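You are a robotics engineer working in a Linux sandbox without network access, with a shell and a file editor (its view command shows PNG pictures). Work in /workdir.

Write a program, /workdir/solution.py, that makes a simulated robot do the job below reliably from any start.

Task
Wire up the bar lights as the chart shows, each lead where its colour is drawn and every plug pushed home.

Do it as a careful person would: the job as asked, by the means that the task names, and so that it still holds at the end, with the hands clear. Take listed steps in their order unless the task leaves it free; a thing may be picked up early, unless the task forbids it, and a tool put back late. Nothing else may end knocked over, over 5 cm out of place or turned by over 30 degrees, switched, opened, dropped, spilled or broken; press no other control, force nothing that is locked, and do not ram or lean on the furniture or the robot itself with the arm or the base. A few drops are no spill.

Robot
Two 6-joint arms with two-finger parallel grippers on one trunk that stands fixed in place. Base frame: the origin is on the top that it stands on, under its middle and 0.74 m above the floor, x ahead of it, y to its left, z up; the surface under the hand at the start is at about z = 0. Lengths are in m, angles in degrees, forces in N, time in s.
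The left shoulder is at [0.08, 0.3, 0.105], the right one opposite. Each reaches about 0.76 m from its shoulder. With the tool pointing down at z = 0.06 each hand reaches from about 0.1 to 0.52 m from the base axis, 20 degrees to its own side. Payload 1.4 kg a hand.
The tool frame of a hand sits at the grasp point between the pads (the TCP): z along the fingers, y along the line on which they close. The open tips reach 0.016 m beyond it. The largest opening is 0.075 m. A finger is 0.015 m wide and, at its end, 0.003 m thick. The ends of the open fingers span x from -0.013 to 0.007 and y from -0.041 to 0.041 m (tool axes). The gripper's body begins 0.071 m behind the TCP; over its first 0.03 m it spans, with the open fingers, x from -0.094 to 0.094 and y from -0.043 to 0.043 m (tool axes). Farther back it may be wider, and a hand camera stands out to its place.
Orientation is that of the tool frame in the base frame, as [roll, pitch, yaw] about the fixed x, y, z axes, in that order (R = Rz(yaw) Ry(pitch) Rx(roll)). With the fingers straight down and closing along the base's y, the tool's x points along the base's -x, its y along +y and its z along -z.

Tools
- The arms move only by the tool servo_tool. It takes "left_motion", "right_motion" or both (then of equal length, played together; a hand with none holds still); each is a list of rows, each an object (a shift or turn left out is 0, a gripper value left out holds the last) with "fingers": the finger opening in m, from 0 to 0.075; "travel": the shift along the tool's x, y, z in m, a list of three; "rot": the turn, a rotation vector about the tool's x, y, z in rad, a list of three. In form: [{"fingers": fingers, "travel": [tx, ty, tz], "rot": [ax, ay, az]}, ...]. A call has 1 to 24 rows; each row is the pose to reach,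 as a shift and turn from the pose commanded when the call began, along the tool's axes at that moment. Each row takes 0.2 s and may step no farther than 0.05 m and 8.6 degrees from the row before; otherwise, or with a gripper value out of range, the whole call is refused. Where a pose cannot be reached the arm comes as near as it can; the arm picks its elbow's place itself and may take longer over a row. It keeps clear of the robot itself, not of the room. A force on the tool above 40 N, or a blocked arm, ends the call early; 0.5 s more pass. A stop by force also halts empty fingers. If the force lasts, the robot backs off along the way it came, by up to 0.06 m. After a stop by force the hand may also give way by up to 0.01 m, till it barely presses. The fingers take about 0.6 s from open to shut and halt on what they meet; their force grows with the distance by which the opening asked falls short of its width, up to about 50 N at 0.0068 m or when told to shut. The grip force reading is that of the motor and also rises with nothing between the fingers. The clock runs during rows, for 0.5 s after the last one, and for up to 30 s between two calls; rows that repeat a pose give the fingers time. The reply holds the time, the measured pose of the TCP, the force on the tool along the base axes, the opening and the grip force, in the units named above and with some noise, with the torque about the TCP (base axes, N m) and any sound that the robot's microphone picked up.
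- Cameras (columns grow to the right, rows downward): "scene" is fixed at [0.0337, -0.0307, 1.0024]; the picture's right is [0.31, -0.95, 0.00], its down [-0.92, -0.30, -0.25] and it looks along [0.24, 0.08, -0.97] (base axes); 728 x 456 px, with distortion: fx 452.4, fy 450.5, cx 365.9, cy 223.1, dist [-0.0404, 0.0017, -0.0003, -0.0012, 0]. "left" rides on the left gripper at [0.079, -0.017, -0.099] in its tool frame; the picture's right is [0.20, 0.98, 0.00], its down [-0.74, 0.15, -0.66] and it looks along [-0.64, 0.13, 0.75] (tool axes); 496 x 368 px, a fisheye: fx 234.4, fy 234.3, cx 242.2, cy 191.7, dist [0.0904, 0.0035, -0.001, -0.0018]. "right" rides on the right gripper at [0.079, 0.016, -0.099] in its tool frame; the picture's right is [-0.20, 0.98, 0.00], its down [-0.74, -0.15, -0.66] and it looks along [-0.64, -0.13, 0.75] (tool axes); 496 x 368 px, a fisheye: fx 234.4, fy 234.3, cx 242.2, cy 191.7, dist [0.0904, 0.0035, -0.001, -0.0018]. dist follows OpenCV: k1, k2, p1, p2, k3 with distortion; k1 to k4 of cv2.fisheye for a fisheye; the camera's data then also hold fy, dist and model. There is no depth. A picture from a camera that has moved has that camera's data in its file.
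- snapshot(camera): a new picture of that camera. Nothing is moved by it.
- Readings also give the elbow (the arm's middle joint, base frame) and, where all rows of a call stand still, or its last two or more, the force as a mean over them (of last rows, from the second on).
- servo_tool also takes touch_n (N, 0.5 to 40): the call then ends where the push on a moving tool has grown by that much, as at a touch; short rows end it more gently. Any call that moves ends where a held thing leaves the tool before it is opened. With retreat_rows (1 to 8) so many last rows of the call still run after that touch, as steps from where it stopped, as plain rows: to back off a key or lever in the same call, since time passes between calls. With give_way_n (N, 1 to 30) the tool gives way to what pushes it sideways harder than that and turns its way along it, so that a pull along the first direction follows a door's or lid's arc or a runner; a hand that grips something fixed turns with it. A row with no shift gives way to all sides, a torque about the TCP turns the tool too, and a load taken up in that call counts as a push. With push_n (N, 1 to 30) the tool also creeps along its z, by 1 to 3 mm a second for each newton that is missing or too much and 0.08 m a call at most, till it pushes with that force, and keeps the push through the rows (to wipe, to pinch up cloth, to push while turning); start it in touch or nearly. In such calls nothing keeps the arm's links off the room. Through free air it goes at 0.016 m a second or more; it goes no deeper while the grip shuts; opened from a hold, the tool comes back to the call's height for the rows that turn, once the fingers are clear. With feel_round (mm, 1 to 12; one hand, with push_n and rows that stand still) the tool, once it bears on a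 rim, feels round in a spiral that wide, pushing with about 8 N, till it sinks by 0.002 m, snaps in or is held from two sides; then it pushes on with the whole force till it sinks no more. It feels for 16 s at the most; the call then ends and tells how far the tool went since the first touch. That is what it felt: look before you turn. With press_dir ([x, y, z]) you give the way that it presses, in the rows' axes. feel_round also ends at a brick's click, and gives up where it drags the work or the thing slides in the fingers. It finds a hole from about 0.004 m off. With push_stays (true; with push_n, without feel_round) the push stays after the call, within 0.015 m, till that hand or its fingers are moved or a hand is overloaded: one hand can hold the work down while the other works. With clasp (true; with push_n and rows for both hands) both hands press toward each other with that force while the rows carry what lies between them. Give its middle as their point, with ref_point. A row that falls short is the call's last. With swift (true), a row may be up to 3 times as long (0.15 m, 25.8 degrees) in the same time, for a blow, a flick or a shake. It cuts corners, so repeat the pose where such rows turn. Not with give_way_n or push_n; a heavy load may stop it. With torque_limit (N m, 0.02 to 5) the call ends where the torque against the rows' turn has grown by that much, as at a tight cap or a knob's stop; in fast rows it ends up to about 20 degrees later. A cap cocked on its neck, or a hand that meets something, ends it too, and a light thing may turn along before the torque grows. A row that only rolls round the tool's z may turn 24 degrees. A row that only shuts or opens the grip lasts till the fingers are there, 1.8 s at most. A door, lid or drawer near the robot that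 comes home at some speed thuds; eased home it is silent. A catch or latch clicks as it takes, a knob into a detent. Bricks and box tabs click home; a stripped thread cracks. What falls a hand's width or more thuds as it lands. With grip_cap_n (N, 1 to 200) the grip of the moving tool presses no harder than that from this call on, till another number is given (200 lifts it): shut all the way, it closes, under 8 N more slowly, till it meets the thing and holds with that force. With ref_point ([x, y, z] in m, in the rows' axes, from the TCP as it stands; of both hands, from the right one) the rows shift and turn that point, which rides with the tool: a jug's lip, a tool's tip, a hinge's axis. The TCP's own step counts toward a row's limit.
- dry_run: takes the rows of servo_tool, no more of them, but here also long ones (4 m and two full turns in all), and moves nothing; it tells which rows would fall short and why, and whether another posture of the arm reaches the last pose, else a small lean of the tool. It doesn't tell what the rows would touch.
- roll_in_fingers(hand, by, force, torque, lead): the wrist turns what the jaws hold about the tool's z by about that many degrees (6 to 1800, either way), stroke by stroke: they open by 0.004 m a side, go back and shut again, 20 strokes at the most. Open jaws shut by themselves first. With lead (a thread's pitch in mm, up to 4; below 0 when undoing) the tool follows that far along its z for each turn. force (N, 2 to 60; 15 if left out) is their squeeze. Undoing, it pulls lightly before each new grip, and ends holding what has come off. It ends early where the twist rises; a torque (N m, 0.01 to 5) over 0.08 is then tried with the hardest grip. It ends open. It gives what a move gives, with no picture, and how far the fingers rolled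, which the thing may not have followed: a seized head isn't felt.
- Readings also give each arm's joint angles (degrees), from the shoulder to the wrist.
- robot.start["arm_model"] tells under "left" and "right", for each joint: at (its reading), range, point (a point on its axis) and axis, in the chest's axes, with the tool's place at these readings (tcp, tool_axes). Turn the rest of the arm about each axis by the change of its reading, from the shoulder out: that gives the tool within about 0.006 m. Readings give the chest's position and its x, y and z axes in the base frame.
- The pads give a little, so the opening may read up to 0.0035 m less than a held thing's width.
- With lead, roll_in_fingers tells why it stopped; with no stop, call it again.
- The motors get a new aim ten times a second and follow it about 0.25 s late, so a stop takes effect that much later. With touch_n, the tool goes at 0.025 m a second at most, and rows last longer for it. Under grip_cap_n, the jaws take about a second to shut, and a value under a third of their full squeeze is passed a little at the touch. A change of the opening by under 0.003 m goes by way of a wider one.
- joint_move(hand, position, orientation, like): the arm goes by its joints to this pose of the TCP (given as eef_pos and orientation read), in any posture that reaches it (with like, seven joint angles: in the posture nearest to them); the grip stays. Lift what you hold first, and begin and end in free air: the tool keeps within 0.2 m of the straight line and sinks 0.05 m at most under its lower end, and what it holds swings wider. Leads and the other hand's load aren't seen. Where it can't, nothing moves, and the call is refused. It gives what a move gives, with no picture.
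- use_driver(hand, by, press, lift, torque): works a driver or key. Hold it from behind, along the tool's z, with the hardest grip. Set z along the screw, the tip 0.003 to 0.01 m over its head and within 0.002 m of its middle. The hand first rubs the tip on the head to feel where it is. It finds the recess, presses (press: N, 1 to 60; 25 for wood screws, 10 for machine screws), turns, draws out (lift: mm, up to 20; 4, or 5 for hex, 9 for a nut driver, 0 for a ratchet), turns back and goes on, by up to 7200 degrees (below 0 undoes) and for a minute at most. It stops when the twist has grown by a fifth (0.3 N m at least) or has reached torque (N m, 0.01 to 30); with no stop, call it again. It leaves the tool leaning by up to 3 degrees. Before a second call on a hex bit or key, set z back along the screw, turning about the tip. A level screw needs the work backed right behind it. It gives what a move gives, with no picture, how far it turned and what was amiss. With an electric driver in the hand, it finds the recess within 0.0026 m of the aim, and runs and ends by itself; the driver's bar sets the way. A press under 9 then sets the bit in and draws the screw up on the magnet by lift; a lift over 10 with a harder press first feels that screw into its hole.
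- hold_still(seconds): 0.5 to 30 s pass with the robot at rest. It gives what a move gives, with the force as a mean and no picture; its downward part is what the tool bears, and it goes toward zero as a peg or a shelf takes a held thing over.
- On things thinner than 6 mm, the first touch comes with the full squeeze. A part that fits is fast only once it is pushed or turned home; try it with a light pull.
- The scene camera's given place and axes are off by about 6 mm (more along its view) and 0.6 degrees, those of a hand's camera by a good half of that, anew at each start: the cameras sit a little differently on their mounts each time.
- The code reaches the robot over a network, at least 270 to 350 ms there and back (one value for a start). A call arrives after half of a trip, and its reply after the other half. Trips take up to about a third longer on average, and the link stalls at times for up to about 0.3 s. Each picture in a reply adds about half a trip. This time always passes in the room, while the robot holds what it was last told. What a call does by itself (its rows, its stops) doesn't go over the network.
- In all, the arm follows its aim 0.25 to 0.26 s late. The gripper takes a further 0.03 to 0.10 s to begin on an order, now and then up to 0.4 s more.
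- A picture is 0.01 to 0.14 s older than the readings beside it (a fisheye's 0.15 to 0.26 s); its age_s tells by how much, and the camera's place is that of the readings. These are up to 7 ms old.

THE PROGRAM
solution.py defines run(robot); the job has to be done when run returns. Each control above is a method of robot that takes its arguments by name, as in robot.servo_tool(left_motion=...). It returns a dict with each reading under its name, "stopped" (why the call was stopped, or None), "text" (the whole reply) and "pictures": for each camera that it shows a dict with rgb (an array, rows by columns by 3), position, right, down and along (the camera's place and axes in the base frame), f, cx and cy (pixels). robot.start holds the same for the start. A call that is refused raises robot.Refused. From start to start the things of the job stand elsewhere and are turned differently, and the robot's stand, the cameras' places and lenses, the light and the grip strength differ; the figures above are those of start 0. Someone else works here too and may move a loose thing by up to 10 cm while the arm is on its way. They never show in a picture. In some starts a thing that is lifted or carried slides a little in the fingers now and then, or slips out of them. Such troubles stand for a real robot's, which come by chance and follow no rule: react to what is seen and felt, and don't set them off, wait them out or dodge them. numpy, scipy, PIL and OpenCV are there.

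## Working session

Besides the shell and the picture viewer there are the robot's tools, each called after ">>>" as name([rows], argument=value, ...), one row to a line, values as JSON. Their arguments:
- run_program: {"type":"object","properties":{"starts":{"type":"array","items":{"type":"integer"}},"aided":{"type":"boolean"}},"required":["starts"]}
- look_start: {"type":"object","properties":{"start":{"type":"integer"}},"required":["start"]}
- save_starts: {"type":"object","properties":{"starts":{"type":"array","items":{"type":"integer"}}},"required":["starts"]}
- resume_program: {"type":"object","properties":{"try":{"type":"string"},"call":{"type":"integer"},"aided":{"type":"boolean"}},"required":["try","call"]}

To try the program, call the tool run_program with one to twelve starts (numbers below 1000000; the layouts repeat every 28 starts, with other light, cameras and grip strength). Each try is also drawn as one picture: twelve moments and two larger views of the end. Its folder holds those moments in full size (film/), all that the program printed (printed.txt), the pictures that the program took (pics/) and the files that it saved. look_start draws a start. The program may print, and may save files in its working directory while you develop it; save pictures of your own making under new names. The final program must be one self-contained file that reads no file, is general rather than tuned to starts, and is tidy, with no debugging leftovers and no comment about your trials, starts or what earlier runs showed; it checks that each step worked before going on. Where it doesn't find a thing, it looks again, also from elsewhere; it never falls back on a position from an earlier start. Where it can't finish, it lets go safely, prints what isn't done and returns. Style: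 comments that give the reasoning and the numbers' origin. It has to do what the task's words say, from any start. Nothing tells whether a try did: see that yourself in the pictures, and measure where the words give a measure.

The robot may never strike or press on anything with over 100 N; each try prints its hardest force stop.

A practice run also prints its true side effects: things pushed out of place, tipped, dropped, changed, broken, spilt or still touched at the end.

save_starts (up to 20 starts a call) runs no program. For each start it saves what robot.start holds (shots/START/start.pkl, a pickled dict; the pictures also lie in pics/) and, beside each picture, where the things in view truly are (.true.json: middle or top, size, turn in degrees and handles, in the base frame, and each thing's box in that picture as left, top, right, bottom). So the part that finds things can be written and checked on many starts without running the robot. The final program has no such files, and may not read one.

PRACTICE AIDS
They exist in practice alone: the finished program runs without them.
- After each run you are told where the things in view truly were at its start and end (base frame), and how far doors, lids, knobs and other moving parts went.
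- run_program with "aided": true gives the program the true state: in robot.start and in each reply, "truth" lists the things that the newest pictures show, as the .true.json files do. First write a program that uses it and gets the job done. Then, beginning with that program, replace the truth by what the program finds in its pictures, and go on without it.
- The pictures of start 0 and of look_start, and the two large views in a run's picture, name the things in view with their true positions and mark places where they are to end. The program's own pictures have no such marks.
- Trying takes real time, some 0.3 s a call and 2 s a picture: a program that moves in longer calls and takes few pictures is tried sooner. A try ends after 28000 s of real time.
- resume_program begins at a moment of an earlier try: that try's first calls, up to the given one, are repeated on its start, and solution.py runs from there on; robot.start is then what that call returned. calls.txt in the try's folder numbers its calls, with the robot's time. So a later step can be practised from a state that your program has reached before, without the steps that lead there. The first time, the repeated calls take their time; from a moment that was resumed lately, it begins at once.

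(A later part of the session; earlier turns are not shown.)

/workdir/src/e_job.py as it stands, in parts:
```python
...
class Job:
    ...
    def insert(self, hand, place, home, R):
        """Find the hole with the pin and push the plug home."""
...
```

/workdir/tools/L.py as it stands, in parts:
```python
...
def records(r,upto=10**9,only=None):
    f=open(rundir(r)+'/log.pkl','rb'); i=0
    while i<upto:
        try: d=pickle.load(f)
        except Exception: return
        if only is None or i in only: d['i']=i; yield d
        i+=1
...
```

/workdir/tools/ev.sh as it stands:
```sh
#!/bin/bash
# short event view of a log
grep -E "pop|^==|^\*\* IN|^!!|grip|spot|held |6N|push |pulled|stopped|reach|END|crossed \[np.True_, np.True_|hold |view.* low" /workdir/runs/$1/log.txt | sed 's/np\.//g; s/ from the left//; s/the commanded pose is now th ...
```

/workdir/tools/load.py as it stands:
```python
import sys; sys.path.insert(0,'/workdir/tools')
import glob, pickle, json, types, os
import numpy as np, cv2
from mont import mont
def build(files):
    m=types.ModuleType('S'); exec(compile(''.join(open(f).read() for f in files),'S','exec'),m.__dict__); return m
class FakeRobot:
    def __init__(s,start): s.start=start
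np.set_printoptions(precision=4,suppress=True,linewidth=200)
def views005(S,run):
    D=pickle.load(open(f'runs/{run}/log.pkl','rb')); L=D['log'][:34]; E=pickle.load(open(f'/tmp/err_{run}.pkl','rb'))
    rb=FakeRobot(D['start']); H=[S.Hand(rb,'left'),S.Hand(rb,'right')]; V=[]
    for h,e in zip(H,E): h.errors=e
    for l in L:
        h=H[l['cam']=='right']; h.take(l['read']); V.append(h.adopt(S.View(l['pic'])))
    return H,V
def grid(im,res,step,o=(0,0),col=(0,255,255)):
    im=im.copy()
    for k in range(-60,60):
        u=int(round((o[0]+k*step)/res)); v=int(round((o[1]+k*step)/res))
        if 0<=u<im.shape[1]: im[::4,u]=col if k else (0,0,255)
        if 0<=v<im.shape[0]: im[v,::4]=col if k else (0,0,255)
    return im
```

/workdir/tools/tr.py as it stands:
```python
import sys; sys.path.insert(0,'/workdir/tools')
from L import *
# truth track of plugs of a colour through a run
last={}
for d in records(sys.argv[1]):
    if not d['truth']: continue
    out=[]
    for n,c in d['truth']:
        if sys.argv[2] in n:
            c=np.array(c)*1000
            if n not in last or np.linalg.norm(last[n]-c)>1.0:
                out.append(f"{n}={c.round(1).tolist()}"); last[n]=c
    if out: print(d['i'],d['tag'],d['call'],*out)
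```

>>> run_program(starts=[168,171,172,174,178,180], aided=true)

```text
start 168: the program ran to its end; ended at 497 s after 325 calls; force stops 0; side effects: none; picture: runs/028_start168/film.png
truly, at the start (base frame, m): red lead middle [0.38, -0.183, 0.002]; red plug middle [0.317, -0.052, 0.007], turned -176.0 degrees; red plug middle [0.356, -0.028, 0.007], turned 95.0 degrees; green lead middle [0.226, 0.167, 0.002]; green plug middle [0.238, 0.012, 0.007], turned -180.0 degrees; green plug middle [0.283, 0.022, 0.007], turned 18.0 degrees; yellow lead middle [0.393, 0.276, 0.002]; yellow plug middle [0.368, 0.132, 0.007], turned 150.0 degrees; yellow plug middle [0.413, 0.12, 0.007], turned 112.0 degrees; blue lead middle [0.221, -0.208, 0.002]; blue plug middle [0.184, -0.058, 0.007], turned 177.0 degrees; blue plug middle [0.23, -0.054, 0.007], turned 12.0 degrees; wiring chart middle [0.678, 0.002, 0.133], turned -89.0 degrees
truly, at the end (base frame, m): red lead middle [0.303, 0.197, 0.015]; red plug middle [0.435, 0.34, 0.039], turned -87.0 degrees; red plug middle [0.435, 0.108, 0.039], turned -42.0 degrees; green lead middle [0.309, 0.163, 0.017]; green plug middle [0.438, 0.225, 0.04], turned 97.0 degrees; green plug middle [0.438, 0.056, 0.039], turned 111.0 degrees; yellow lead middle [0.309, -0.093, 0.014]; yellow plug middle [0.435, -0.175, 0.039], turned 96.0 degrees; yellow plug middle [0.436, -0.048, 0.039], turned 96.0 degrees; blue lead middle [0.306, -0.149, 0.017]; blue plug middle [0.436, 0.004, 0.04], turned 83.0 degrees; blue plug middle [0.436, -0.3, 0.04], turned 76.0 degrees; rinser star middle [0.28, -0.86, 0.008], turned -78.0 degrees

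start 171: the program ran to its end; ended at 655 s after 385 calls; force stops 0; side effects: none; picture: runs/028_start171/film.png
truly, at the start (base frame, m): red lead middle [0.4, -0.097, 0.003]; red plug middle [0.333, 0.036, 0.007], turned -158.0 degrees; red plug middle [0.375, 0.056, 0.007], turned -159.0 degrees; green lead middle [0.257, 0.316, 0.002]; green plug middle [0.179, 0.181, 0.007], turned 146.0 degrees; green plug middle [0.222, 0.164, 0.007], turned -17.0 degrees; yellow lead middle [0.363, 0.372, 0.002]; yellow plug middle [0.328, 0.229, 0.007], turned 151.0 degrees; yellow plug middle [0.372, 0.215, 0.007], turned 104.0 degrees; blue lead middle [0.288, -0.043, 0.002]; blue plug middle [0.176, 0.063, 0.007], turned -155.0 degrees; blue plug middle [0.213, 0.091, 0.007], turned 63.0 degrees; wiring chart middle [0.674, 0.089, 0.133], turned -92.0 degrees
truly, at the end (base frame, m): red lead middle [0.308, 0.286, 0.013]; red plug middle [0.435, 0.44, 0.039], turned -84.0 degrees; red plug middle [0.436, 0.208, 0.039], turned 89.0 degrees; green lead middle [0.305, 0.193, 0.018]; green plug middle [0.437, 0.156, 0.04], turned -94.0 degrees; green plug middle [0.438, 0.325, 0.04], turned 94.0 degrees; yellow lead middle [0.34, 0.04, 0.023]; yellow plug middle [0.435, -0.075, 0.039], turned -101.0 degrees; yellow plug middle [0.435, 0.052, 0.039], turned 103.0 degrees; blue lead middle [0.308, -0.048, 0.014]; blue plug middle [0.436, 0.104, 0.04], turned 83.0 degrees; blue plug middle [0.436, -0.2, 0.04], turned -59.0 degrees; rinser star middle [0.28, -0.76, 0.008], turned -78.0 degrees; splash ring middle [0.42, -0.83, 0.022], turned -90.0 degrees

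start 172: the program ran to its end; ended at 673 s after 399 calls; force stops 0; side effects: none; picture: runs/028_start172/film.png
truly, at the start (base frame, m): red lead middle [0.306, -0.095, 0.004]; red plug middle [0.267, 0.051, 0.007], turned 114.0 degrees; red plug middle [0.313, 0.054, 0.007], turned 61.0 degrees; green lead middle [0.235, 0.362, 0.002]; green plug middle [0.261, 0.208, 0.007], turned -175.0 degrees; green plug middle [0.305, 0.223, 0.007], turned 23.0 degrees; yellow lead middle [0.395, 0.247, 0.002]; yellow plug middle [0.369, 0.105, 0.007], turned 149.0 degrees; yellow plug middle [0.413, 0.091, 0.007], turned 111.0 degrees; blue lead middle [0.357, -0.162, 0.002]; blue plug middle [0.275, -0.032, 0.007], turned -162.0 degrees; blue plug middle [0.317, -0.013, 0.007], turned 31.0 degrees; wiring chart middle [0.673, 0.029, 0.133], turned -88.0 degrees
truly, at the end (base frame, m): red lead middle [0.326, 0.166, 0.026]; red plug middle [0.435, 0.34, 0.039], turned 90.0 degrees; red plug middle [0.435, 0.108, 0.039], turned 98.0 degrees; green lead middle [0.289, 0.144, 0.022]; green plug middle [0.438, 0.056, 0.04], turned -100.0 degrees; green plug middle [0.438, 0.225, 0.04], turned -106.0 degrees; yellow lead middle [0.349, -0.194, 0.016]; yellow plug middle [0.435, -0.175, 0.04], turned 92.0 degrees; yellow plug middle [0.436, -0.049, 0.04], turned 94.0 degrees; blue lead middle [0.355, -0.088, 0.021]; blue plug middle [0.435, 0.004, 0.039], turned -36.0 degrees; blue plug middle [0.435, -0.299, 0.04], turned 171.0 degrees; rinser star middle [0.28, -0.86, 0.008], turned -78.0 degrees
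Trying again: the fingers didn't close on the plug alone.
Trying again: the plug isn't where it was.

start 174: the program ran to its end; ended at 572 s after 369 calls; force stops 0; side effects: none; picture: runs/028_start174/film.png
truly, at the start (base frame, m): red lead middle [0.251, -0.083, 0.006]; red plug middle [0.312, 0.056, 0.007], turned -30.0 degrees; red plug middle [0.35, 0.03, 0.007], turned -31.0 degrees; green lead middle [0.282, 0.157, 0.002]; green plug middle [0.207, 0.019, 0.007], turned -17.0 degrees; green plug middle [0.252, 0.006, 0.007], turned -17.0 degrees; yellow lead middle [0.352, 0.31, 0.002]; yellow plug middle [0.377, 0.158, 0.007], turned 10.0 degrees; yellow plug middle [0.399, 0.169, 0.007], turned 35.0 degrees; blue lead middle [0.277, -0.219, 0.002]; blue plug middle [0.188, -0.093, 0.007], turned 175.0 degrees; blue plug middle [0.23, -0.073, 0.007], turned 41.0 degrees; wiring chart middle [0.686, 0.041, 0.133], turned -90.0 degrees
truly, at the end (base frame, m): red lead middle [0.294, 0.234, 0.017]; red plug middle [0.435, 0.34, 0.039], turned -79.0 degrees; red plug middle [0.435, 0.109, 0.04], turned -95.0 degrees; green lead middle [0.29, 0.148, 0.016]; green plug middle [0.438, 0.056, 0.04], turned 105.0 degrees; green plug middle [0.438, 0.225, 0.04], turned 118.0 degrees; yellow lead middle [0.291, -0.097, 0.011]; yellow plug middle [0.435, -0.175, 0.039], turned 102.0 degrees; yellow plug middle [0.436, -0.048, 0.04], turned 100.0 degrees; blue lead middle [0.334, -0.148, 0.02]; blue plug middle [0.435, -0.3, 0.039], turned -31.0 degrees; blue plug middle [0.435, 0.004, 0.039], turned 48.0 degrees; rinser star middle [0.28, -0.86, 0.008], turned -78.0 degrees

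start 178: the program ran to its end; ended at 579 s after 358 calls; force stops 0; side effects: none; picture: runs/028_start178/film.png
truly, at the start (base frame, m): red lead middle [0.306, -0.213, 0.002]; red plug middle [0.313, -0.059, 0.007], turned 158.0 degrees; red plug middle [0.359, -0.069, 0.007], turned 169.0 degrees; green lead middle [0.225, 0.233, 0.002]; green plug middle [0.175, 0.097, 0.007], turned -179.0 degrees; green plug middle [0.223, 0.067, 0.007], turned -6.0 degrees; yellow lead middle [0.29, 0.205, 0.004]; yellow plug middle [0.351, 0.067, 0.006], turned -149.0 degrees; yellow plug middle [0.394, 0.088, 0.006], turned -149.0 degrees; blue lead middle [0.359, -0.262, 0.004]; blue plug middle [0.241, -0.152, 0.007], turned 16.0 degrees; blue plug middle [0.28, -0.144, 0.007], turned -44.0 degrees; wiring chart middle [0.687, -0.045, 0.133], turned -89.0 degrees
truly, at the end (base frame, m): red lead middle [0.299, 0.156, 0.013]; red plug middle [0.435, 0.29, 0.039], turned -83.0 degrees; red plug middle [0.435, 0.058, 0.039], turned -46.0 degrees; green lead middle [0.295, 0.122, 0.015]; green plug middle [0.438, 0.006, 0.039], turned 171.0 degrees; green plug middle [0.437, 0.175, 0.04], turned 102.0 degrees; yellow lead middle [0.298, -0.154, 0.013]; yellow plug middle [0.435, -0.098, 0.039], turned -105.0 degrees; yellow plug middle [0.435, -0.225, 0.039], turned 94.0 degrees; blue lead middle [0.388, -0.213, 0.034]; blue plug middle [0.435, -0.046, 0.039], turned -75.0 degrees; blue plug middle [0.435, -0.35, 0.039], turned 95.0 degrees
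Trying again: the fingers didn't close on the plug alone.

start 180: the program ran to its end; ended at 716 s after 424 calls; force stops 0; side effects: none; picture: runs/028_start180/film.png
truly, at the start (base frame, m): red lead middle [0.284, -0.136, 0.002]; red plug middle [0.282, 0.018, 0.007], turned 97.0 degrees; red plug middle [0.328, 0.011, 0.007], turned 41.0 degrees; green lead middle [0.335, 0.359, 0.004]; green plug middle [0.257, 0.221, 0.007], turned -128.0 degrees; green plug middle [0.302, 0.209, 0.007], turned 170.0 degrees; yellow lead middle [0.322, 0.264, 0.002]; yellow plug middle [0.362, 0.113, 0.007], turned 70.0 degrees; yellow plug middle [0.403, 0.139, 0.007], turned 17.0 degrees; blue lead middle [0.305, -0.299, 0.004]; blue plug middle [0.234, -0.164, 0.007], turned -77.0 degrees; blue plug middle [0.272, -0.149, 0.007], turned -108.0 degrees; wiring chart middle [0.675, 0.018, 0.133], turned -88.0 degrees
truly, at the end (base frame, m): red lead middle [0.326, 0.214, 0.022]; red plug middle [0.435, 0.108, 0.039], turned -69.0 degrees; red plug middle [0.435, 0.339, 0.04], turned 89.0 degrees; green lead middle [0.314, 0.2, 0.017]; green plug middle [0.438, 0.056, 0.04], turned -106.0 degrees; green plug middle [0.438, 0.225, 0.04], turned 99.0 degrees; yellow lead middle [0.336, -0.029, 0.017]; yellow plug middle [0.435, -0.175, 0.04], turned 91.0 degrees; yellow plug middle [0.435, -0.047, 0.04], turned 94.0 degrees; blue lead middle [0.307, -0.148, 0.016]; blue plug middle [0.436, 0.004, 0.04], turned 67.0 degrees; blue plug middle [0.436, -0.3, 0.04], turned 80.0 degrees; rinser star middle [0.28, -0.86, 0.008], turned -78.0 degrees
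Trying again: the fingers didn't close on the plug alone.
```

>>> run_program(starts=[181,182,183,184,186,194], aided=true)

```text
start 181: the program ran to its end; ended at 578 s after 350 calls; force stops 0; side effects: none; picture: runs/029_start181/film.png
truly, at the start (base frame, m): red lead middle [0.36, -0.241, 0.002]; red plug middle [0.325, -0.092, 0.007], turned 15.0 degrees; red plug middle [0.371, -0.088, 0.007], turned 172.0 degrees; green lead middle [0.219, 0.172, 0.003]; green plug middle [0.166, 0.026, 0.006], turned -13.0 degrees; green plug middle [0.211, 0.015, 0.006], turned -9.0 degrees; yellow lead middle [0.266, 0.261, 0.003]; yellow plug middle [0.327, 0.12, 0.007], turned -156.0 degrees; yellow plug middle [0.366, 0.143, 0.007], turned 52.0 degrees; blue lead middle [0.207, -0.086, 0.002]; blue plug middle [0.275, 0.052, 0.007], turned 136.0 degrees; blue plug middle [0.313, 0.026, 0.007], turned -27.0 degrees; wiring chart middle [0.671, 0.052, 0.133], turned -89.0 degrees
truly, at the end (base frame, m): red lead middle [0.356, 0.189, 0.016]; red plug middle [0.435, 0.108, 0.039], turned -80.0 degrees; red plug middle [0.435, 0.34, 0.039], turned 75.0 degrees; green lead middle [0.37, 0.139, 0.022]; green plug middle [0.438, 0.056, 0.04], turned 103.0 degrees; green plug middle [0.438, 0.225, 0.04], turned -88.0 degrees; yellow lead middle [0.364, -0.011, 0.023]; yellow plug middle [0.435, -0.174, 0.039], turned 100.0 degrees; yellow plug middle [0.435, -0.047, 0.04], turned 83.0 degrees; blue lead middle [0.308, -0.144, 0.014]; blue plug middle [0.436, 0.004, 0.039], turned 90.0 degrees; blue plug middle [0.436, -0.3, 0.04], turned 87.0 degrees; rinser star middle [0.28, -0.86, 0.008], turned -78.0 degrees
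Trying again: the plug isn't where it was.

start 182: the program ran to its end; ended at 635 s after 371 calls; force stops 0; side effects: none; picture: runs/029_start182/film.png
truly, at the start (base frame, m): red lead middle [0.396, -0.268, 0.002]; red plug middle [0.363, -0.126, 0.007], turned 172.0 degrees; red plug middle [0.406, -0.111, 0.007], turned 82.0 degrees; green lead middle [0.198, 0.179, 0.002]; green plug middle [0.196, 0.023, 0.007], turned 175.0 degrees; green plug middle [0.242, 0.029, 0.007], turned 12.0 degrees; yellow lead middle [0.338, 0.161, 0.002]; yellow plug middle [0.342, 0.007, 0.007], turned -175.0 degrees; yellow plug middle [0.387, 0.015, 0.007], turned 47.0 degrees; blue lead middle [0.191, -0.319, 0.002]; blue plug middle [0.2, -0.166, 0.007], turned 160.0 degrees; blue plug middle [0.245, -0.175, 0.007], turned -5.0 degrees; wiring chart middle [0.669, -0.065, 0.133], turned -89.0 degrees
truly, at the end (base frame, m): red lead middle [0.349, 0.154, 0.019]; red plug middle [0.435, 0.24, 0.039], turned 2.0 degrees; red plug middle [0.435, 0.009, 0.04], turned 82.0 degrees; green lead middle [0.3, 0.001, 0.017]; green plug middle [0.438, -0.044, 0.04], turned 97.0 degrees; green plug middle [0.438, 0.125, 0.04], turned -107.0 degrees; yellow lead middle [0.31, -0.162, 0.024]; yellow plug middle [0.436, -0.148, 0.04], turned 94.0 degrees; yellow plug middle [0.436, -0.275, 0.04], turned -89.0 degrees; blue lead middle [0.307, -0.249, 0.014]; blue plug middle [0.436, -0.096, 0.04], turned 56.0 degrees; blue plug middle [0.436, -0.4, 0.04], turned -56.0 degrees
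Trying again: the plug isn't where it was.

start 183: the program ran to its end; ended at 784 s after 463 calls; force stops 0; side effects: none; picture: runs/029_start183/film.png
truly, at the start (base frame, m): red lead middle [0.384, -0.234, 0.002]; red plug middle [0.319, -0.107, 0.007], turned -169.0 degrees; red plug middle [0.356, -0.08, 0.007], turned 108.0 degrees; green lead middle [0.313, 0.154, 0.002]; green plug middle [0.331, 0.0, 0.007], turned 179.0 degrees; green plug middle [0.376, 0.012, 0.007], turned 21.0 degrees; yellow lead middle [0.267, 0.246, 0.003]; yellow plug middle [0.292, 0.098, 0.006], turned -162.0 degrees; yellow plug middle [0.338, 0.106, 0.006], turned -162.0 degrees; blue lead middle [0.269, -0.154, 0.002]; blue plug middle [0.246, -0.008, 0.007], turned 179.0 degrees; blue plug middle [0.291, 0.001, 0.007], turned 31.0 degrees; wiring chart middle [0.683, -0.016, 0.133], turned -90.0 degrees
truly, at the end (base frame, m): red lead middle [0.311, 0.177, 0.018]; red plug middle [0.435, 0.34, 0.039], turned -84.0 degrees; red plug middle [0.435, 0.108, 0.04], turned -56.0 degrees; green lead middle [0.291, 0.144, 0.016]; green plug middle [0.438, 0.056, 0.04], turned 103.0 degrees; green plug middle [0.438, 0.225, 0.04], turned -102.0 degrees; yellow lead middle [0.313, -0.155, 0.024]; yellow plug middle [0.435, -0.175, 0.039], turned -76.0 degrees; yellow plug middle [0.435, -0.048, 0.039], turned 110.0 degrees; blue lead middle [0.325, -0.147, 0.031]; blue plug middle [0.435, 0.004, 0.039], turned -145.0 degrees; blue plug middle [0.436, -0.3, 0.04], turned 95.0 degrees; rinser star middle [0.28, -0.86, 0.008], turned -78.0 degrees
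Trying again: the fingers didn't close on the plug alone.
Trying again: the plug isn't where it was.
Trying again: the plug isn't where it was.

start 184: the program ran to its end; ended at 672 s after 413 calls; force stops 0; side effects: none; picture: runs/029_start184/film.png
truly, at the start (base frame, m): red lead middle [0.336, -0.109, 0.004]; red plug middle [0.369, 0.041, 0.007], turned -27.0 degrees; red plug middle [0.399, 0.029, 0.006], turned -12.0 degrees; green lead middle [0.318, 0.359, 0.003]; green plug middle [0.308, 0.203, 0.006], turned -176.0 degrees; green plug middle [0.354, 0.207, 0.006], turned -176.0 degrees; yellow lead middle [0.347, 0.29, 0.002]; yellow plug middle [0.335, 0.136, 0.007], turned 178.0 degrees; yellow plug middle [0.381, 0.14, 0.007], turned 23.0 degrees; blue lead middle [0.327, -0.076, 0.003]; blue plug middle [0.245, 0.054, 0.007], turned 30.0 degrees; blue plug middle [0.286, 0.071, 0.007], turned -171.0 degrees; wiring chart middle [0.677, 0.013, 0.133], turned -91.0 degrees
truly, at the end (base frame, m): red lead middle [0.373, 0.137, 0.02]; red plug middle [0.435, 0.339, 0.039], turned -85.0 degrees; red plug middle [0.435, 0.107, 0.04], turned -80.0 degrees; green lead middle [0.302, 0.144, 0.02]; green plug middle [0.437, 0.225, 0.04], turned 96.0 degrees; green plug middle [0.438, 0.056, 0.04], turned -92.0 degrees; yellow lead middle [0.374, -0.04, 0.018]; yellow plug middle [0.436, -0.175, 0.04], turned 92.0 degrees; yellow plug middle [0.435, -0.048, 0.04], turned -97.0 degrees; blue lead middle [0.382, -0.11, 0.024]; blue plug middle [0.436, 0.004, 0.04], turned 90.0 degrees; blue plug middle [0.435, -0.299, 0.041], turned 82.0 degrees; rinser star middle [0.28, -0.86, 0.008], turned -78.0 degrees
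Trying again: the fingers didn't close on the plug alone.

start 186: the program ran to its end; ended at 863 s after 509 calls; force stops 0; side effects: none; picture: runs/029_start186/film.png
truly, at the start (base frame, m): red lead middle [0.305, -0.171, 0.005]; red plug middle [0.34, -0.017, 0.006], turned 157.0 degrees; red plug middle [0.388, -0.046, 0.006], turned 165.0 degrees; green lead middle [0.271, 0.276, 0.002]; green plug middle [0.191, 0.142, 0.007], turned 145.0 degrees; green plug middle [0.233, 0.125, 0.007], turned -18.0 degrees; yellow lead middle [0.395, 0.224, 0.003]; yellow plug middle [0.334, 0.087, 0.007], turned 157.0 degrees; yellow plug middle [0.378, 0.074, 0.007], turned -6.0 degrees; blue lead middle [0.267, -0.108, 0.003]; blue plug middle [0.185, 0.021, 0.006], turned -154.0 degrees; blue plug middle [0.225, 0.04, 0.006], turned -162.0 degrees; wiring chart middle [0.674, 0.007, 0.133], turned -92.0 degrees
truly, at the end (base frame, m): red lead middle [0.349, 0.144, 0.033]; red plug middle [0.436, 0.34, 0.04], turned 80.0 degrees; red plug middle [0.435, 0.106, 0.04], turned 96.0 degrees; green lead middle [0.326, 0.066, 0.027]; green plug middle [0.438, 0.056, 0.04], turned 99.0 degrees; green plug middle [0.437, 0.225, 0.04], turned -90.0 degrees; yellow lead middle [0.412, -0.053, 0.023]; yellow plug middle [0.435, -0.175, 0.039], turned 86.0 degrees; yellow plug middle [0.436, -0.048, 0.039], turned 89.0 degrees; blue lead middle [0.369, -0.097, 0.022]; blue plug middle [0.436, 0.004, 0.04], turned 89.0 degrees; blue plug middle [0.436, -0.299, 0.04], turned 92.0 degrees; rinser star middle [0.28, -0.86, 0.008], turned -78.0 degrees
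Trying again: the plug slipped out of the fingers.

start 194: the program ran to its end; ended at 1313 s after 737 calls; force stops 0; side effects: none; picture: runs/029_start194/film.png
truly, at the start (base frame, m): red lead middle [0.239, -0.047, 0.003]; red plug middle [0.293, 0.092, 0.006], turned -19.0 degrees; red plug middle [0.334, 0.077, 0.006], turned -31.0 degrees; green lead middle [0.28, 0.445, 0.002]; green plug middle [0.246, 0.292, 0.007], turned 163.0 degrees; green plug middle [0.292, 0.289, 0.007], turned 1.0 degrees; yellow lead middle [0.385, 0.386, 0.002]; yellow plug middle [0.371, 0.24, 0.007], turned 156.0 degrees; yellow plug middle [0.416, 0.232, 0.007], turned 115.0 degrees; blue lead middle [0.208, -0.136, 0.004]; blue plug middle [0.194, 0.015, 0.007], turned -8.0 degrees; blue plug middle [0.251, 0.015, 0.007], turned -36.0 degrees; wiring chart middle [0.655, 0.224, 0.133], turned -82.0 degrees
truly, at the end (base frame, m): red lead middle [0.366, 0.33, 0.03]; red plug middle [0.436, 0.44, 0.04], turned -89.0 degrees; red plug middle [0.435, 0.208, 0.041], turned 91.0 degrees; green lead middle [0.292, 0.234, 0.013]; green plug middle [0.438, 0.156, 0.04], turned -92.0 degrees; green plug middle [0.437, 0.325, 0.04], turned 99.0 degrees; yellow lead middle [0.339, 0.07, 0.015]; yellow plug middle [0.435, 0.052, 0.039], turned -106.0 degrees; yellow plug middle [0.435, -0.074, 0.04], turned 93.0 degrees; blue lead middle [0.363, -0.011, 0.031]; blue plug middle [0.435, 0.103, 0.04], turned -93.0 degrees; blue plug middle [0.435, -0.199, 0.04], turned 94.0 degrees; rinser star middle [0.28, -0.76, 0.008], turned -78.0 degrees; splash ring middle [0.42, -0.83, 0.022], turned -90.0 degrees
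Trying again: the plug isn't where it was.
Trying again: the plug isn't where it was.
Trying again: the plug isn't where it was.
```

```bash
cd /workdir; rm -rf runs/*/pics; tools/ev.sh 029_start194 150 | grep -v "push 17.*True\|6N\|held True"; echo; tools/ev.sh 029_start186 150 | grep -v "push 17.*True\|6N\|held True"
```

```text
== socket 6 (yellow) try 0 plug [0.37 0.239 0.006] -98.45 
 grip left [-0.005, 35.0, 0.0, 0.0, 0.03] 0.0 trace 15 cov [] dip 0 v22 | hold [-1.07 0. 0.004] 34.62 table 0.667 gap 11.6
** IN socket 6 (yellow) True
== socket 7 (yellow) try 0 plug [0.441 0.215 0.006] -88.618 
 grip left [-0.038, 6.0, -12.0, 180.0, 0.03] 3.93 trace 46 cov [] dip 0 v22 | hold [-43.2 0. -19.9] -173.621 table -1.264 gap 2.1
 grip left [-0.005, 35.0, 0.0, 0.0, 0.03] 0.0 trace 18 cov [] dip 0 v36 | hold [0.95 0. 0.002] 34.72 table 0.51 gap 11.4
 spot [0.328 0.18 0.006] -90.0 -83.302 0.32
** IN socket 7 (yellow) True
== socket 2 (green) try 0 plug [0.286 0.284 0.006] -93.739 
 grip left [-0.005, 35.0, 0.0, 0.0, 0.03] 0.0 trace 15 cov [] dip 0 v42 | hold [0.962 0. 0.043] 34.596 table 1.529 gap 11.5
 push 17 [ 2.6 -1.1 2.2] [2.2 1. 0.5] False [0.371 0.653 0.277]
 push 22 [-0.9 -1.6 1.7] [ 2.8 -0.6 -1.5] True [ 0.072 -0.337 0.103]
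** IN socket 2 (green) True
== socket 4 (green) try 0 plug [0.238 0.285 0.006] -96.519 
 grip left [-0.005, 35.0, -12.0, 0.0, 0.03] 0.09 trace 15 cov [] dip 0 v48 | hold [ 1.7 0. -2.1] 34.84 table 1.974 gap 11.5
 push 17 [8.6 0.5 3. ] [-0.4 0.3 1.5] False [ 0.5 1.7 -0.6]
 push 22 [-3.8 0.3 1.1] [ 1.8 -0.3 -0.8] True [-0.438 -0.961 0.185]
** IN socket 4 (green) True
== socket 3 (red) try 0 plug [0.292 0.087 0.006] 69.32 
 grip right [-0.005, 35.0, 0.0, 0.0, 0.03] 0.18 trace 18 cov [-68, -120, -126, -132, -138] dip 0 v56 | hold [ 0.551 0. -0.046] 35.158 table 3.232 gap 
 crossed [True_, True_] 0.04
!! taut
 grip right [-0.008, 35.0, 0.0, 0.0, 0.021] 2.54 trace 46 cov [-30, -96, -128] dip -1 v67 | hold [ 3. 0. -0.1] 35.159 table 2.937 gap 11.0
 spot [0.288 0.08 0.006] 60.0 64.268 0.16
 crossed [True_, True_] 0.04
!! snagged yellow
 grip right [-0.005, 35.0, 0.0, 0.0, 0.03] 1.27 trace 15 cov [-38] dip 0 v73 | hold [0.278 0. 1.445] 35.165 table 1.825 gap 11.6
 spot [0.328 0.04 0.006] 45.0 42.799 0.22
!! snagged yellow
 spot [0.288 0. 0.006] 30.0 29.305 0.25
== socket 3 (red) try 3 plug [0.356 0.132 0.006] 60.079 
 grip right [-0.054, 20.0, 0.0, 0.0, 0.03] 2.02 trace 17 cov [0] dip 0 v73 | hold [45.4 0. 14.6] 20.404 table 1.98 gap 2.5
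 crossed [True_, True_] 0.06
 grip right [-0.142, 20.0, 0.0, 0.0, 0.03] 2.87 trace 35 cov [-84, -90] dip 0 v73 | hold [130.9 0. 36.8] 20.279 table 3.046 gap 1.7
 spot [0.328 0.16 0.006] 45.0 50.805 0.22
 crossed [True_, True_] 0.09
 grip left [0.008, 20.0, 0.0, 0.0, 0.021] 2.3 trace 46 cov [-30, -150, -156, -162] dip 3 v92 | hold [-15.1 0. 0.3] 19.981 table 0.924 gap 11.4
 spot [0.208 0.06 0.006] -105.0 -107.19 0.35
== socket 8 (blue) try 0 plug [0.138 0.079 0.006] 110.252 
 grip right [0.008, 20.0, 0.0, 0.0, 0.021] 3.79 trace 46 cov [] dip 0 v100 | hold [-14.7 0. -1.1] 20.243 table 5.703 gap 11.3
 grip right [-0.005, 35.0, 0.0, 0.0, 0.03] 0.02 trace 15 cov [] dip 0 v106 | hold [-0.003 0. -0.101] 35.228 table 3.264 gap 11.5
 spot [0.268 0.02 0.006] 105.0 107.306 0.34
** IN socket 8 (blue) True
== socket 5 (blue) try 0 plug [0.131 0.064 0.006] 121.576 
 grip left [0.008, 20.0, 0.0, 198.0, 0.021] 4.68 trace 46 cov [] dip 0 v113 | hold [0.5 0. 3. ] -159.821 table 2.123 gap 11.6
 grip right [-0.005, 35.0, 0.0, 0.0, 0.021] 0.15 trace 17 cov [] dip 0 v119 | hold [ 0.681 0. -0.096] 35.136 table 2.381 gap 11.7
 spot [ 0.308 -0.02 0.006] 120.0 118.601 0.42
** IN socket 5 (blue) True
== socket 1 (red) try 0 plug [0.263 0.086 0.006] -9.313 
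 grip left [-0.114, 20.0, 0.0, 180.0, 0.03] 5.37 trace 46 cov [14, -14, -20, -30, -36] dip 11 v119 | hold [-115.6 0. -28.2] -160.062 table 1.274 gap 2
 crossed [True_, True_] 0.08
 spot [0.288 0.28 0.006] 60.0 81.216 0.49
!! SETBACK the plug isn't where it was
== socket 3 (red) try 6 plug [0.265 0.118 0.006] 34.13 
 grip left [0.008, 6.0, 0.0, 0.0, 0.03] 2.38 trace 46 cov [-12, -18, -24] dip 20 v136 | hold [-18.2 0. -2.9] 5.762 table 1.286 gap 11.5
 spot [0.228 0.14 0.006] -90.0 -122.831 0.26
 ** call 443 793.1 ['left hand out of reach, approached as far as the arm can: row 2 (row 2: joint 6 at its end (1 is at the shoulder); short by 0.002
 grip left [-0.005, 35.0, 0.0, 0.0, 0.03] 0.2 trace 46 cov [14, 8] dip 30 v143 | hold [ 0.075 0. -0.774] 38.118 table 1.8 gap 12.0
 push 17 [-1.5 -1. -5.6] [-0.1 -2.3 2.9] False [-2. -0.6 2.4]
 push 22 [-0.4 -3.2 -4.6] [-4.5 1.3 -0.5] False [-1.9 -0.5 2.6]
 push 17 [-0.5 -2. -2.9] [-0.2 0.3 2.5] False [-1.8 0. 2.5]
 push 22 [-0.7 -3.1 -4.4] [ 4.7 -3.1 1.1] False [-1.6 -0.2 1.9]
 push 26 [-0.6 -1.8 -3.1] [-5.8 2.4 -1. ] False [-1.6 -0.3 1.6]
 pulled [24.6 -7.9 18.5] [2.3 1.5 2.3]
 held False [ 2.2 -0. 2.1] 46.126
 push 17 [ 1.6 -0.5 -4.8] [-2.7 1.4 -1.4] False [-0.904 -0.04 1.197]
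 push 22 [-2.1 -1.9 -5.4] [ 3. -0.5 -0.8] False [-0.273 -0.135 0.918]
 push 17 [ 0. -4.1 -4.7] [-2. 1.3 0.6] False [-0.357 -0.037 0.947]
 push 22 [-0.7 -4.2 -5.3] [2.5 0.8 1.1] False [-0.041 -0.445 0.8 ]
 push 26 [-13.9 -1.3 -21.8] [-0.2 0.8 5.1] False [-1.3 -3.8 1.3]
 pulled [28.7 -7.8 4.4] [-3.1 0.2 -0.5]
 grip left [-0.09, 20.0, 0.0, 180.0, 0.03] 2.53 trace 46 cov [6, 0, -34, -40, -46] dip 0 v143 | hold [-89.2 0. -21.6] -161.066 table 1.8 gap 2.1
 spot [0.248 0.14 0.006] -90.0 -117.579 0.45
 crossed [True_, True_] 0.07
 spot [0.228 0. 0.006] 120.0 139.763 0.48
== socket 1 (red) try 2 plug [0.292 0.034 0.006] -50.588 
 grip right [0.002, 20.0, 0.0, 0.0, 0.03] 1.8 trace 21 cov [-6, -12, -18, -62, -68, -74, -106, -112] dip 0 v163 | hold [-8.1 0. 0.6] 20.161 table 3.73
 grip right [-0.038, 20.0, 0.0, 0.0, 0.03] 1.74 trace 13 cov [0, -6] dip 0 v163 | hold [30.8 0. 11.4] 19.695 table 2.858 gap 2.4
 spot [ 0.328 -0.06 0.006] -45.0 26.875 0.52
 crossed [True_, True_] 0.05
 grip left [-0.038, 6.0, 0.0, 0.0, 0.021] 1.94 trace 46 cov [12, 6, 0, -6] dip 0 v163 | hold [25.4 0. 20.7] 5.875 table 1.484 gap 2.6
 spot [ 0.228 -0.06 0.006] -30.0 -28.723 0.39
 crossed [True_, True_] 0.01
 spot [ 0.268 -0.1 0.006] 0.0 -4.088 0.36
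== socket 1 (red) try 5 plug [ 0.175 -0.04 0.006] -56.267 
 grip left [-0.005, 35.0, -12.0, 0.0, 0.03] 0.11 trace 46 cov [] dip 0 v179 | hold [0.2 0. 1.7] 35.013 table 1.367 gap 11.1
** IN socket 1 (red) True
== socket 3 (red) try 9 plug [ 0.393 -0.054 0.006] 2.019 
!! SETBACK the plug isn't where it was
== socket 3 (red) try 10 plug [ 0.26 -0.051 0.006] 13.36 
!! SETBACK the plug isn't where it was
== socket 3 (red) try 11 plug [0.344 0.157 0.006] -72.795 
 grip left [-0.09, 20.0, 0.0, 0.0, 0.03] 2.0 trace 46 cov [] dip 0 v179 | hold [80.6 0. 24.3] 20.109 table 0.8 gap 2.1
 crossed [True_, True_] 0.07
 grip left [-0.005, 35.0, 0.0, 0.0, 0.03] 0.0 trace 20 cov [] dip 22 v195 | hold [-9. 0. 9.3] 35.25 table 0.057 gap 11.5
 spot [0.328 0.32 0.006] -75.0 -78.743 0.41
 crossed [True_, True_] 0.041
 grip left [-0.005, 35.0, -12.0, 18.0, 0.03] 0.69 trace 16 cov [] dip 0 v202 | hold [1.7 0. 0.1] 38.302 table 1.442 gap 11.4
 spot [0.248 0.32 0.006] -75.0 -82.186 0.29
 held False [1.7 0. 0.1] 38.302
 push 17 [ 0.984 -0.565 -0.101] [-0.8 -0.1 2.2] False [-0.078 0.292 -0.265]
 push 22 [ 0.915 -0.002 -0.414] [ 2.5 -0.6 -1.7] False [-0.377 0. -0.118]
 push 17 [ 0.5 -1.6 -0.2] [ 3.8 -0.9 0.1] False [ 0.013 0.489 -0.005]
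 push 22 [ 0.946 0.236 -0.263] [ 1.2 -0.5 1.1] False [-0.218 0.097 -0.093]
 ** call 681 1224.4 ['stopped: stopped in row 11 (left hand): the arm was blocked; ']
 push 26 [ 0.212 -1.497 -0.572] [ 1. -0.4 -4.3] False [-0.387 -0.5 0.17 ]
 pulled [ 0.976 -1.401 0.263] [ 6.9 -3.1 0.9]
 push 17 [-0.2 -2.1 -0.4] [-5. 0.4 -1. ] False [-0.092 -0.412 0.023]
** IN socket 3 (red) False
== push again socket 3 (red) 0.002
 push 17 [ 0.517 -0.743 -0.424] [ 1.9 -2.4 1.9] False [-0.085 0.014 -0.079]
 push 22 [-2. 0.4 0.6] [-0.8 0.3 2.1] True [-0.166 -0.481 0.056]
** IN socket 3 (red) True
== inspect
== push again socket 6 (yellow) 0.004
 push 17 [-0.7 -1.7 -1.1] [ 3.9 -4.7 1.6] False [ 0.197 -0.344 0.195]
 push 22 [-0.6 -1.6 -0.6] [-1.4 1.7 1.4] False [-0.036 -0.139 0.326]
 pulled [2.8 1.8 0. ] [ 7.8 -2.9 -1.2]
 push 17 [ 0.39 0.847 -0.569] [-5.2 6.6 -1. ] False [0.056 0.054 0.194]
** IN socket 6 (yellow) True
END real 1767.361 cpu 167.004 MB 1011

== socket 6 (yellow) try 0 plug [0.377 0.075 0.006] -105.746 aside
 grip left [-0.005, 35.0, 0.0, 0.0, 0.03] 1.0 trace 15 cov [] dip 0 v22 | hold [1.1 0. 2.1] 35.052 table 0.225 gap 11.2
 spot [0.289 0.04 0.006] -105.0 -105.214 0.24
== socket 3 (red) try 0 plug [ 0.388 -0.047 0.006] 75.16 
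 grip right [-0.005, 35.0, 0.0, 0.0, 0.03] 0.0 trace 14 cov [] dip 0 v28 | hold [ 0.73 0. -0.097] 35.064 table -0.791 gap 11.6
** IN socket 3 (red) True
== socket 1 (red) try 0 plug [0.346 0.014 0.006] 25.76 
 grip left [-0.038, 20.0, 0.0, 0.0, 0.03] 1.74 trace 15 cov [-2, -8] dip 0 v28 | hold [30.2 0. 11.2] 19.771 table 1.446 gap 2.6
 grip left [-0.008, 35.0, 0.0, -18.0, 0.021] 1.03 trace 12 cov [10, 4, -2] dip 0 v40 | hold [3.9 0. 0.1] 34.689 table 1.602 gap 11.3
 spot [0.329 0. 0.006] 15.0 17.176 0.22
 crossed [True_, True_] 0.04
 held False [3.9 0. 0.1] 34.689
** IN socket 1 (red) True
== socket 2 (green) try 0 plug [0.236 0.132 0.006] -110.853 
 grip left [-0.038, 20.0, 0.0, 0.0, 0.03] 1.74 trace 16 cov [4] dip 0 v40 | hold [29.7 0. 10.9] 19.87 table 2.387 gap 2.2
 crossed [True_, True_] 0.05
 grip left [-0.005, 35.0, 0.0, 0.0, 0.03] 0.0 trace 13 cov [] dip 0 v53 | hold [ 0.654 0. -0.059] 34.884 table 1.809 gap 11.6
 spot [0.289 0.16 0.006] -105.0 -107.161 0.21
** IN socket 2 (green) True
== socket 4 (green) try 0 plug [0.17 0.143 0.006] -114.439 
 grip left [-0.005, 35.0, 0.0, 0.0, 0.03] 0.0 trace 11 cov [] dip 0 v59 | hold [ 0.371 0. -0.042] 34.768 table 3.545 gap 11.7
 push 17 [8.1 0.3 3.1] [-2.2 0.1 -2.2] False [ 0.323 1.288 -0.712]
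 push 22 [ 8.1 -0.1 3.5] [-2.6 0.1 0.6] False [ 0.243 1.392 -0.766]
** IN socket 4 (green) True
== socket 6 (yellow) try 1 plug [0.336 0.082 0.006] -102.264 
 grip left [-0.114, 20.0, 0.0, 0.0, 0.03] 3.79 trace 46 cov [10, 2, -56, -62] dip 0 v59 | hold [103.4 0. 30.8] 19.923 table 0.847 gap 2.0
 crossed [True_, True_] 0.08
 grip right [-0.005, 35.0, 0.0, -18.0, 0.021] 3.99 trace 46 cov [-140, -146, -152, -158] dip 0 v73 | hold [ 1.124 0. -0.109] 35.368 table 1.73 gap 11.
 spot [0.329 0. 0.006] -90.0 -89.811 0.2
 crossed [True_, True_] 0.04
!! snagged green
 grip right [-0.038, 20.0, 0.0, -18.0, 0.021] 5.44 trace 46 cov [-98, -126, -132, -138] dip 0 v73 | hold [28.1 0. 10.3] 20.152 table 1.966 gap 1.8
 spot [0.249 0. 0.006] 120.0 134.518 0.27
== socket 7 (yellow) try 0 plug [0.256 0.014 0.006] 154.974 
 grip right [-0.005, 35.0, 0.0, 0.0, 0.03] 0.0 trace 46 cov [-160] dip 0 v86 | hold [ 0.188 0. -0.013] 34.771 table 2.759 gap 11.5
 push 17 [7.9 1.6 3.9] [3.9 2.1 1.2] False [-0.3 1.5 0.2]
 pulled [34.1 5.8 19. ] [-4.1 -3.9 -1.5]
 push 17 [8. 1.3 4. ] [-2.5 0. 0.7] False [-0.4 1.6 0.5]
 pulled [33.2 7.4 18.6] [-1.1 0.8 -0.5]
 grip right [-0.005, 35.0, 0.0, 0.0, 0.03] 3.04 trace 5 cov [] dip 0 v94 | hold [ 1.181 0. -0.046] 34.842 table 1.509 gap 11.2
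 spot [ 0.289 -0.04 0.006] 120.0 133.368 0.25
 held False [ 1.181 0. -0.046] 34.842
** IN socket 7 (yellow) True
== socket 6 (yellow) try 4 plug [0.248 0.149 0.006] 143.177 
 grip right [-0.005, 35.0, 0.0, 0.0, 0.03] 2.32 trace 46 cov [-92, -98] dip 0 v103 | hold [ 0.102 0. -0.687] 35.031 table 5.24 gap 11.7
** IN socket 6 (yellow) True
== socket 5 (blue) try 0 plug [0.173 0.101 0.006] -172.099 
 grip left [0.008, 6.0, 0.0, 0.0, 0.03] 3.68 trace 46 cov [-32, -38, -44, -92, -164] dip 0 v110 | hold [-16.6 0. -2.8] 5.88 table 3.594 gap 11.5
 grip left [-0.005, 35.0, 0.0, 0.0, 0.03] 0.0 trace 12 cov [-72] dip 0 v116 | hold [ 0.384 0. -0.061] 34.918 table 3.186 gap 11.6
 spot [0.209 0.04 0.006] -120.0 -140.865 0.29
** IN socket 5 (blue) True
== socket 8 (blue) try 0 plug [0.432 0.006 0.006] -49.161 
 grip left [-0.142, 20.0, 0.0, 0.0, 0.021] 3.47 trace 43 cov [-2, -8, -72] dip 0 v116 | hold [130.5 0. 37.3] 20.18 table 0.963 gap 0.9
 crossed [True_, True_] 0.09
 spot [ 0.329 -0.02 0.006] -30.0 -25.841 0.32
!! SETBACK the plug slipped out of the fingers
== socket 8 (blue) try 1 plug [0.197 0.119 0.006] 175.707 
 grip right [-0.005, 35.0, 0.0, 0.0, 0.03] 2.58 trace 46 cov [-42, -48] dip 0 v134 | hold [ 0.041 0. -0.094] 35.151 table 4.725 gap 11.5
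** IN socket 8 (blue) True
== inspect
== push again socket 1 (red) 0.002
 push 17 [1.4 0.2 1.7] [0.1 0.4 1.4] False [-0.06 -0.071 0.139]
 push 22 [1.4 0. 1.7] [ 1.3 -0.5 -0.3] False [-0.061 0.024 0.134]
** IN socket 1 (red) True
END real 1127.279 cpu 128.448 MB 777
```

```bash
cd /workdir && python3 tools/tr.py 029_start194 yellow | tail -22 | cut -c1-120; python3 tools/L.py 029_start194 f 52-56 57 58 59 60 61 62 63 65 67 68 71
```

```text
200 look 650 yellow plug=[431.0, 52.0, 39.0] yellow plug=[435.0, -74.0, 40.0]
201 look 652 yellow plug=[431.0, 52.0, 39.0] yellow plug=[435.0, -74.0, 40.0]
202 low 654 yellow plug=[431.0, 52.0, 39.0] yellow plug=[435.0, -74.0, 40.0]
203 look 659 yellow plug=[431.0, 52.0, 39.0] yellow plug=[435.0, -74.0, 40.0]
204 look 661 yellow plug=[431.0, 52.0, 39.0] yellow plug=[435.0, -74.0, 40.0]
205 look 663 yellow plug=[431.0, 52.0, 39.0] yellow plug=[435.0, -74.0, 40.0]
206 look 665 yellow plug=[431.0, 52.0, 39.0] yellow plug=[435.0, -74.0, 40.0]
207 look 687 yellow plug=[431.0, 52.0, 39.0] yellow plug=[435.0, -74.0, 40.0]
208 look 690 yellow plug=[431.0, 52.0, 39.0] yellow plug=[435.0, -74.0, 40.0]
209 look 692 yellow plug=[431.0, 52.0, 39.0] yellow plug=[435.0, -74.0, 40.0]
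210 look 694 yellow plug=[431.0, 52.0, 39.0] yellow plug=[435.0, -74.0, 40.0]
211 look 704 yellow plug=[431.0, 52.0, 39.0] yellow plug=[435.0, -74.0, 40.0]
212 look 706 yellow plug=[431.0, 52.0, 39.0] yellow plug=[435.0, -74.0, 40.0]
213 look 708 yellow plug=[431.0, 52.0, 39.0] yellow plug=[435.0, -74.0, 40.0]
214 look 710 yellow plug=[431.0, 52.0, 39.0] yellow plug=[435.0, -74.0, 40.0]
215 look 712 yellow plug=[431.0, 52.0, 39.0] yellow plug=[435.0, -74.0, 40.0]
216 look 714 yellow plug=[431.0, 52.0, 39.0] yellow plug=[435.0, -74.0, 40.0]
217 look 716 yellow plug=[431.0, 52.0, 39.0] yellow plug=[435.0, -74.0, 40.0]
218 look 718 yellow plug=[431.0, 52.0, 39.0] yellow plug=[435.0, -74.0, 40.0]
219 look 730 yellow plug=[435.0, 52.0, 39.0] yellow plug=[435.0, -74.0, 40.0]
220 look 733 yellow plug=[435.0, 52.0, 39.0] yellow plug=[435.0, -74.0, 40.0]
221 look 735 yellow plug=[435.0, 52.0, 39.0] yellow plug=[435.0, -74.0, 40.0]
```

View /workdir/v/a.png

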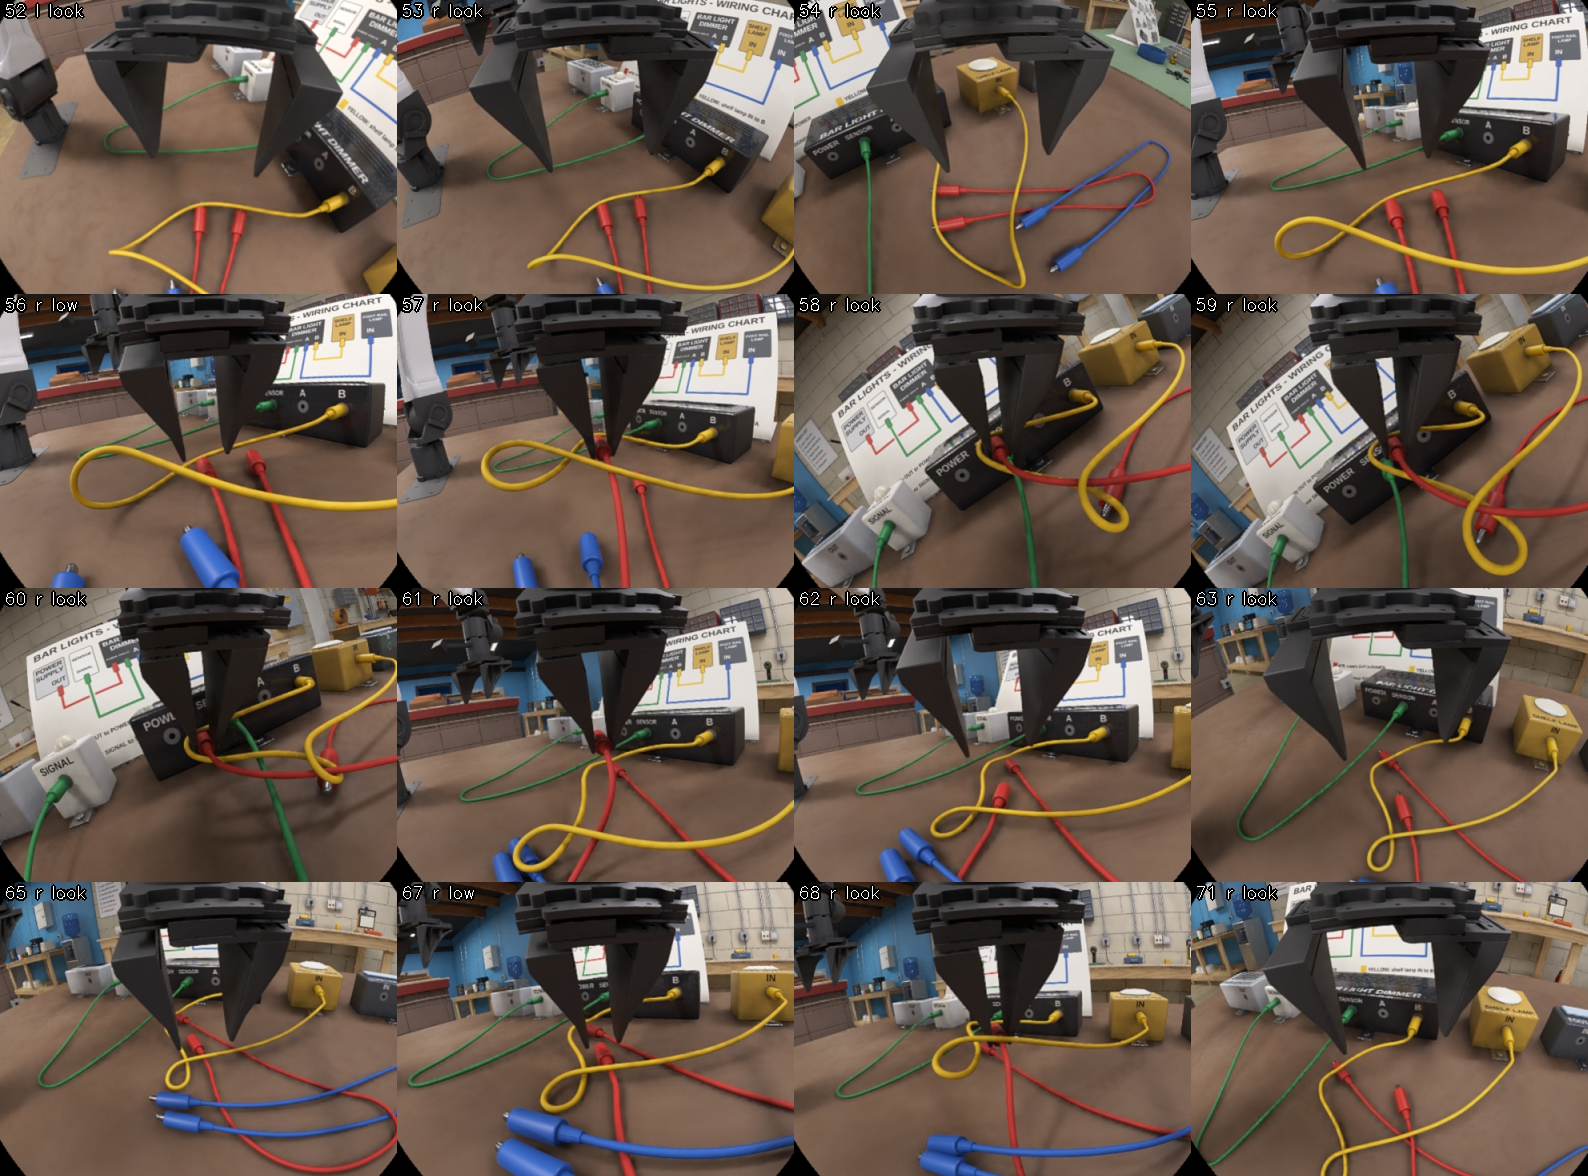

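```bash
cd /workdir && cat > /tmp/ext.py <<'E'
import sys; sys.path.insert(0,'/workdir/tools')
from L import *
import os
out=[]
for r in sorted(glob.glob('/workdir/runs/019*')+glob.glob('/workdir/runs/02*')):
    P=[c for d in records(os.path.basename(r)) if d['truth'] for n,c in d['truth'] if c[2]<0.02]
    if P:
        P=np.array(P); out.append((os.path.basename(r),P[:,0].min(),P[:,0].max(),P[:,1].min(),P[:,1].max(),P[:,2].min()))
for k,s in ((1,1),(2,-1),(3,1),(4,-1),(5,1)): print(k,[(o[0],o[k]) for o in sorted(out,key=lambda o:s*o[k])[:6]])
print(len(out))
E
python3 /tmp/ext.py
```

```text
Traceback (most recent call last):
  File "/tmp/ext.py", line 6, in <module>
    P=[c for d in records(os.path.basename(r)) if d['truth'] for n,c in d['truth'] if c[2]<0.02]
                  ~~~~~~~^^^^^^^^^^^^^^^^^^^^^
  File "/workdir/tools/L.py", line 9, in records
    f=open(rundir(r)+'/log.pkl','rb'); i=0
FileNotFoundError: [Errno 2] No such file or directory: '/workdir/runs/022_start129/log.pkl'
```

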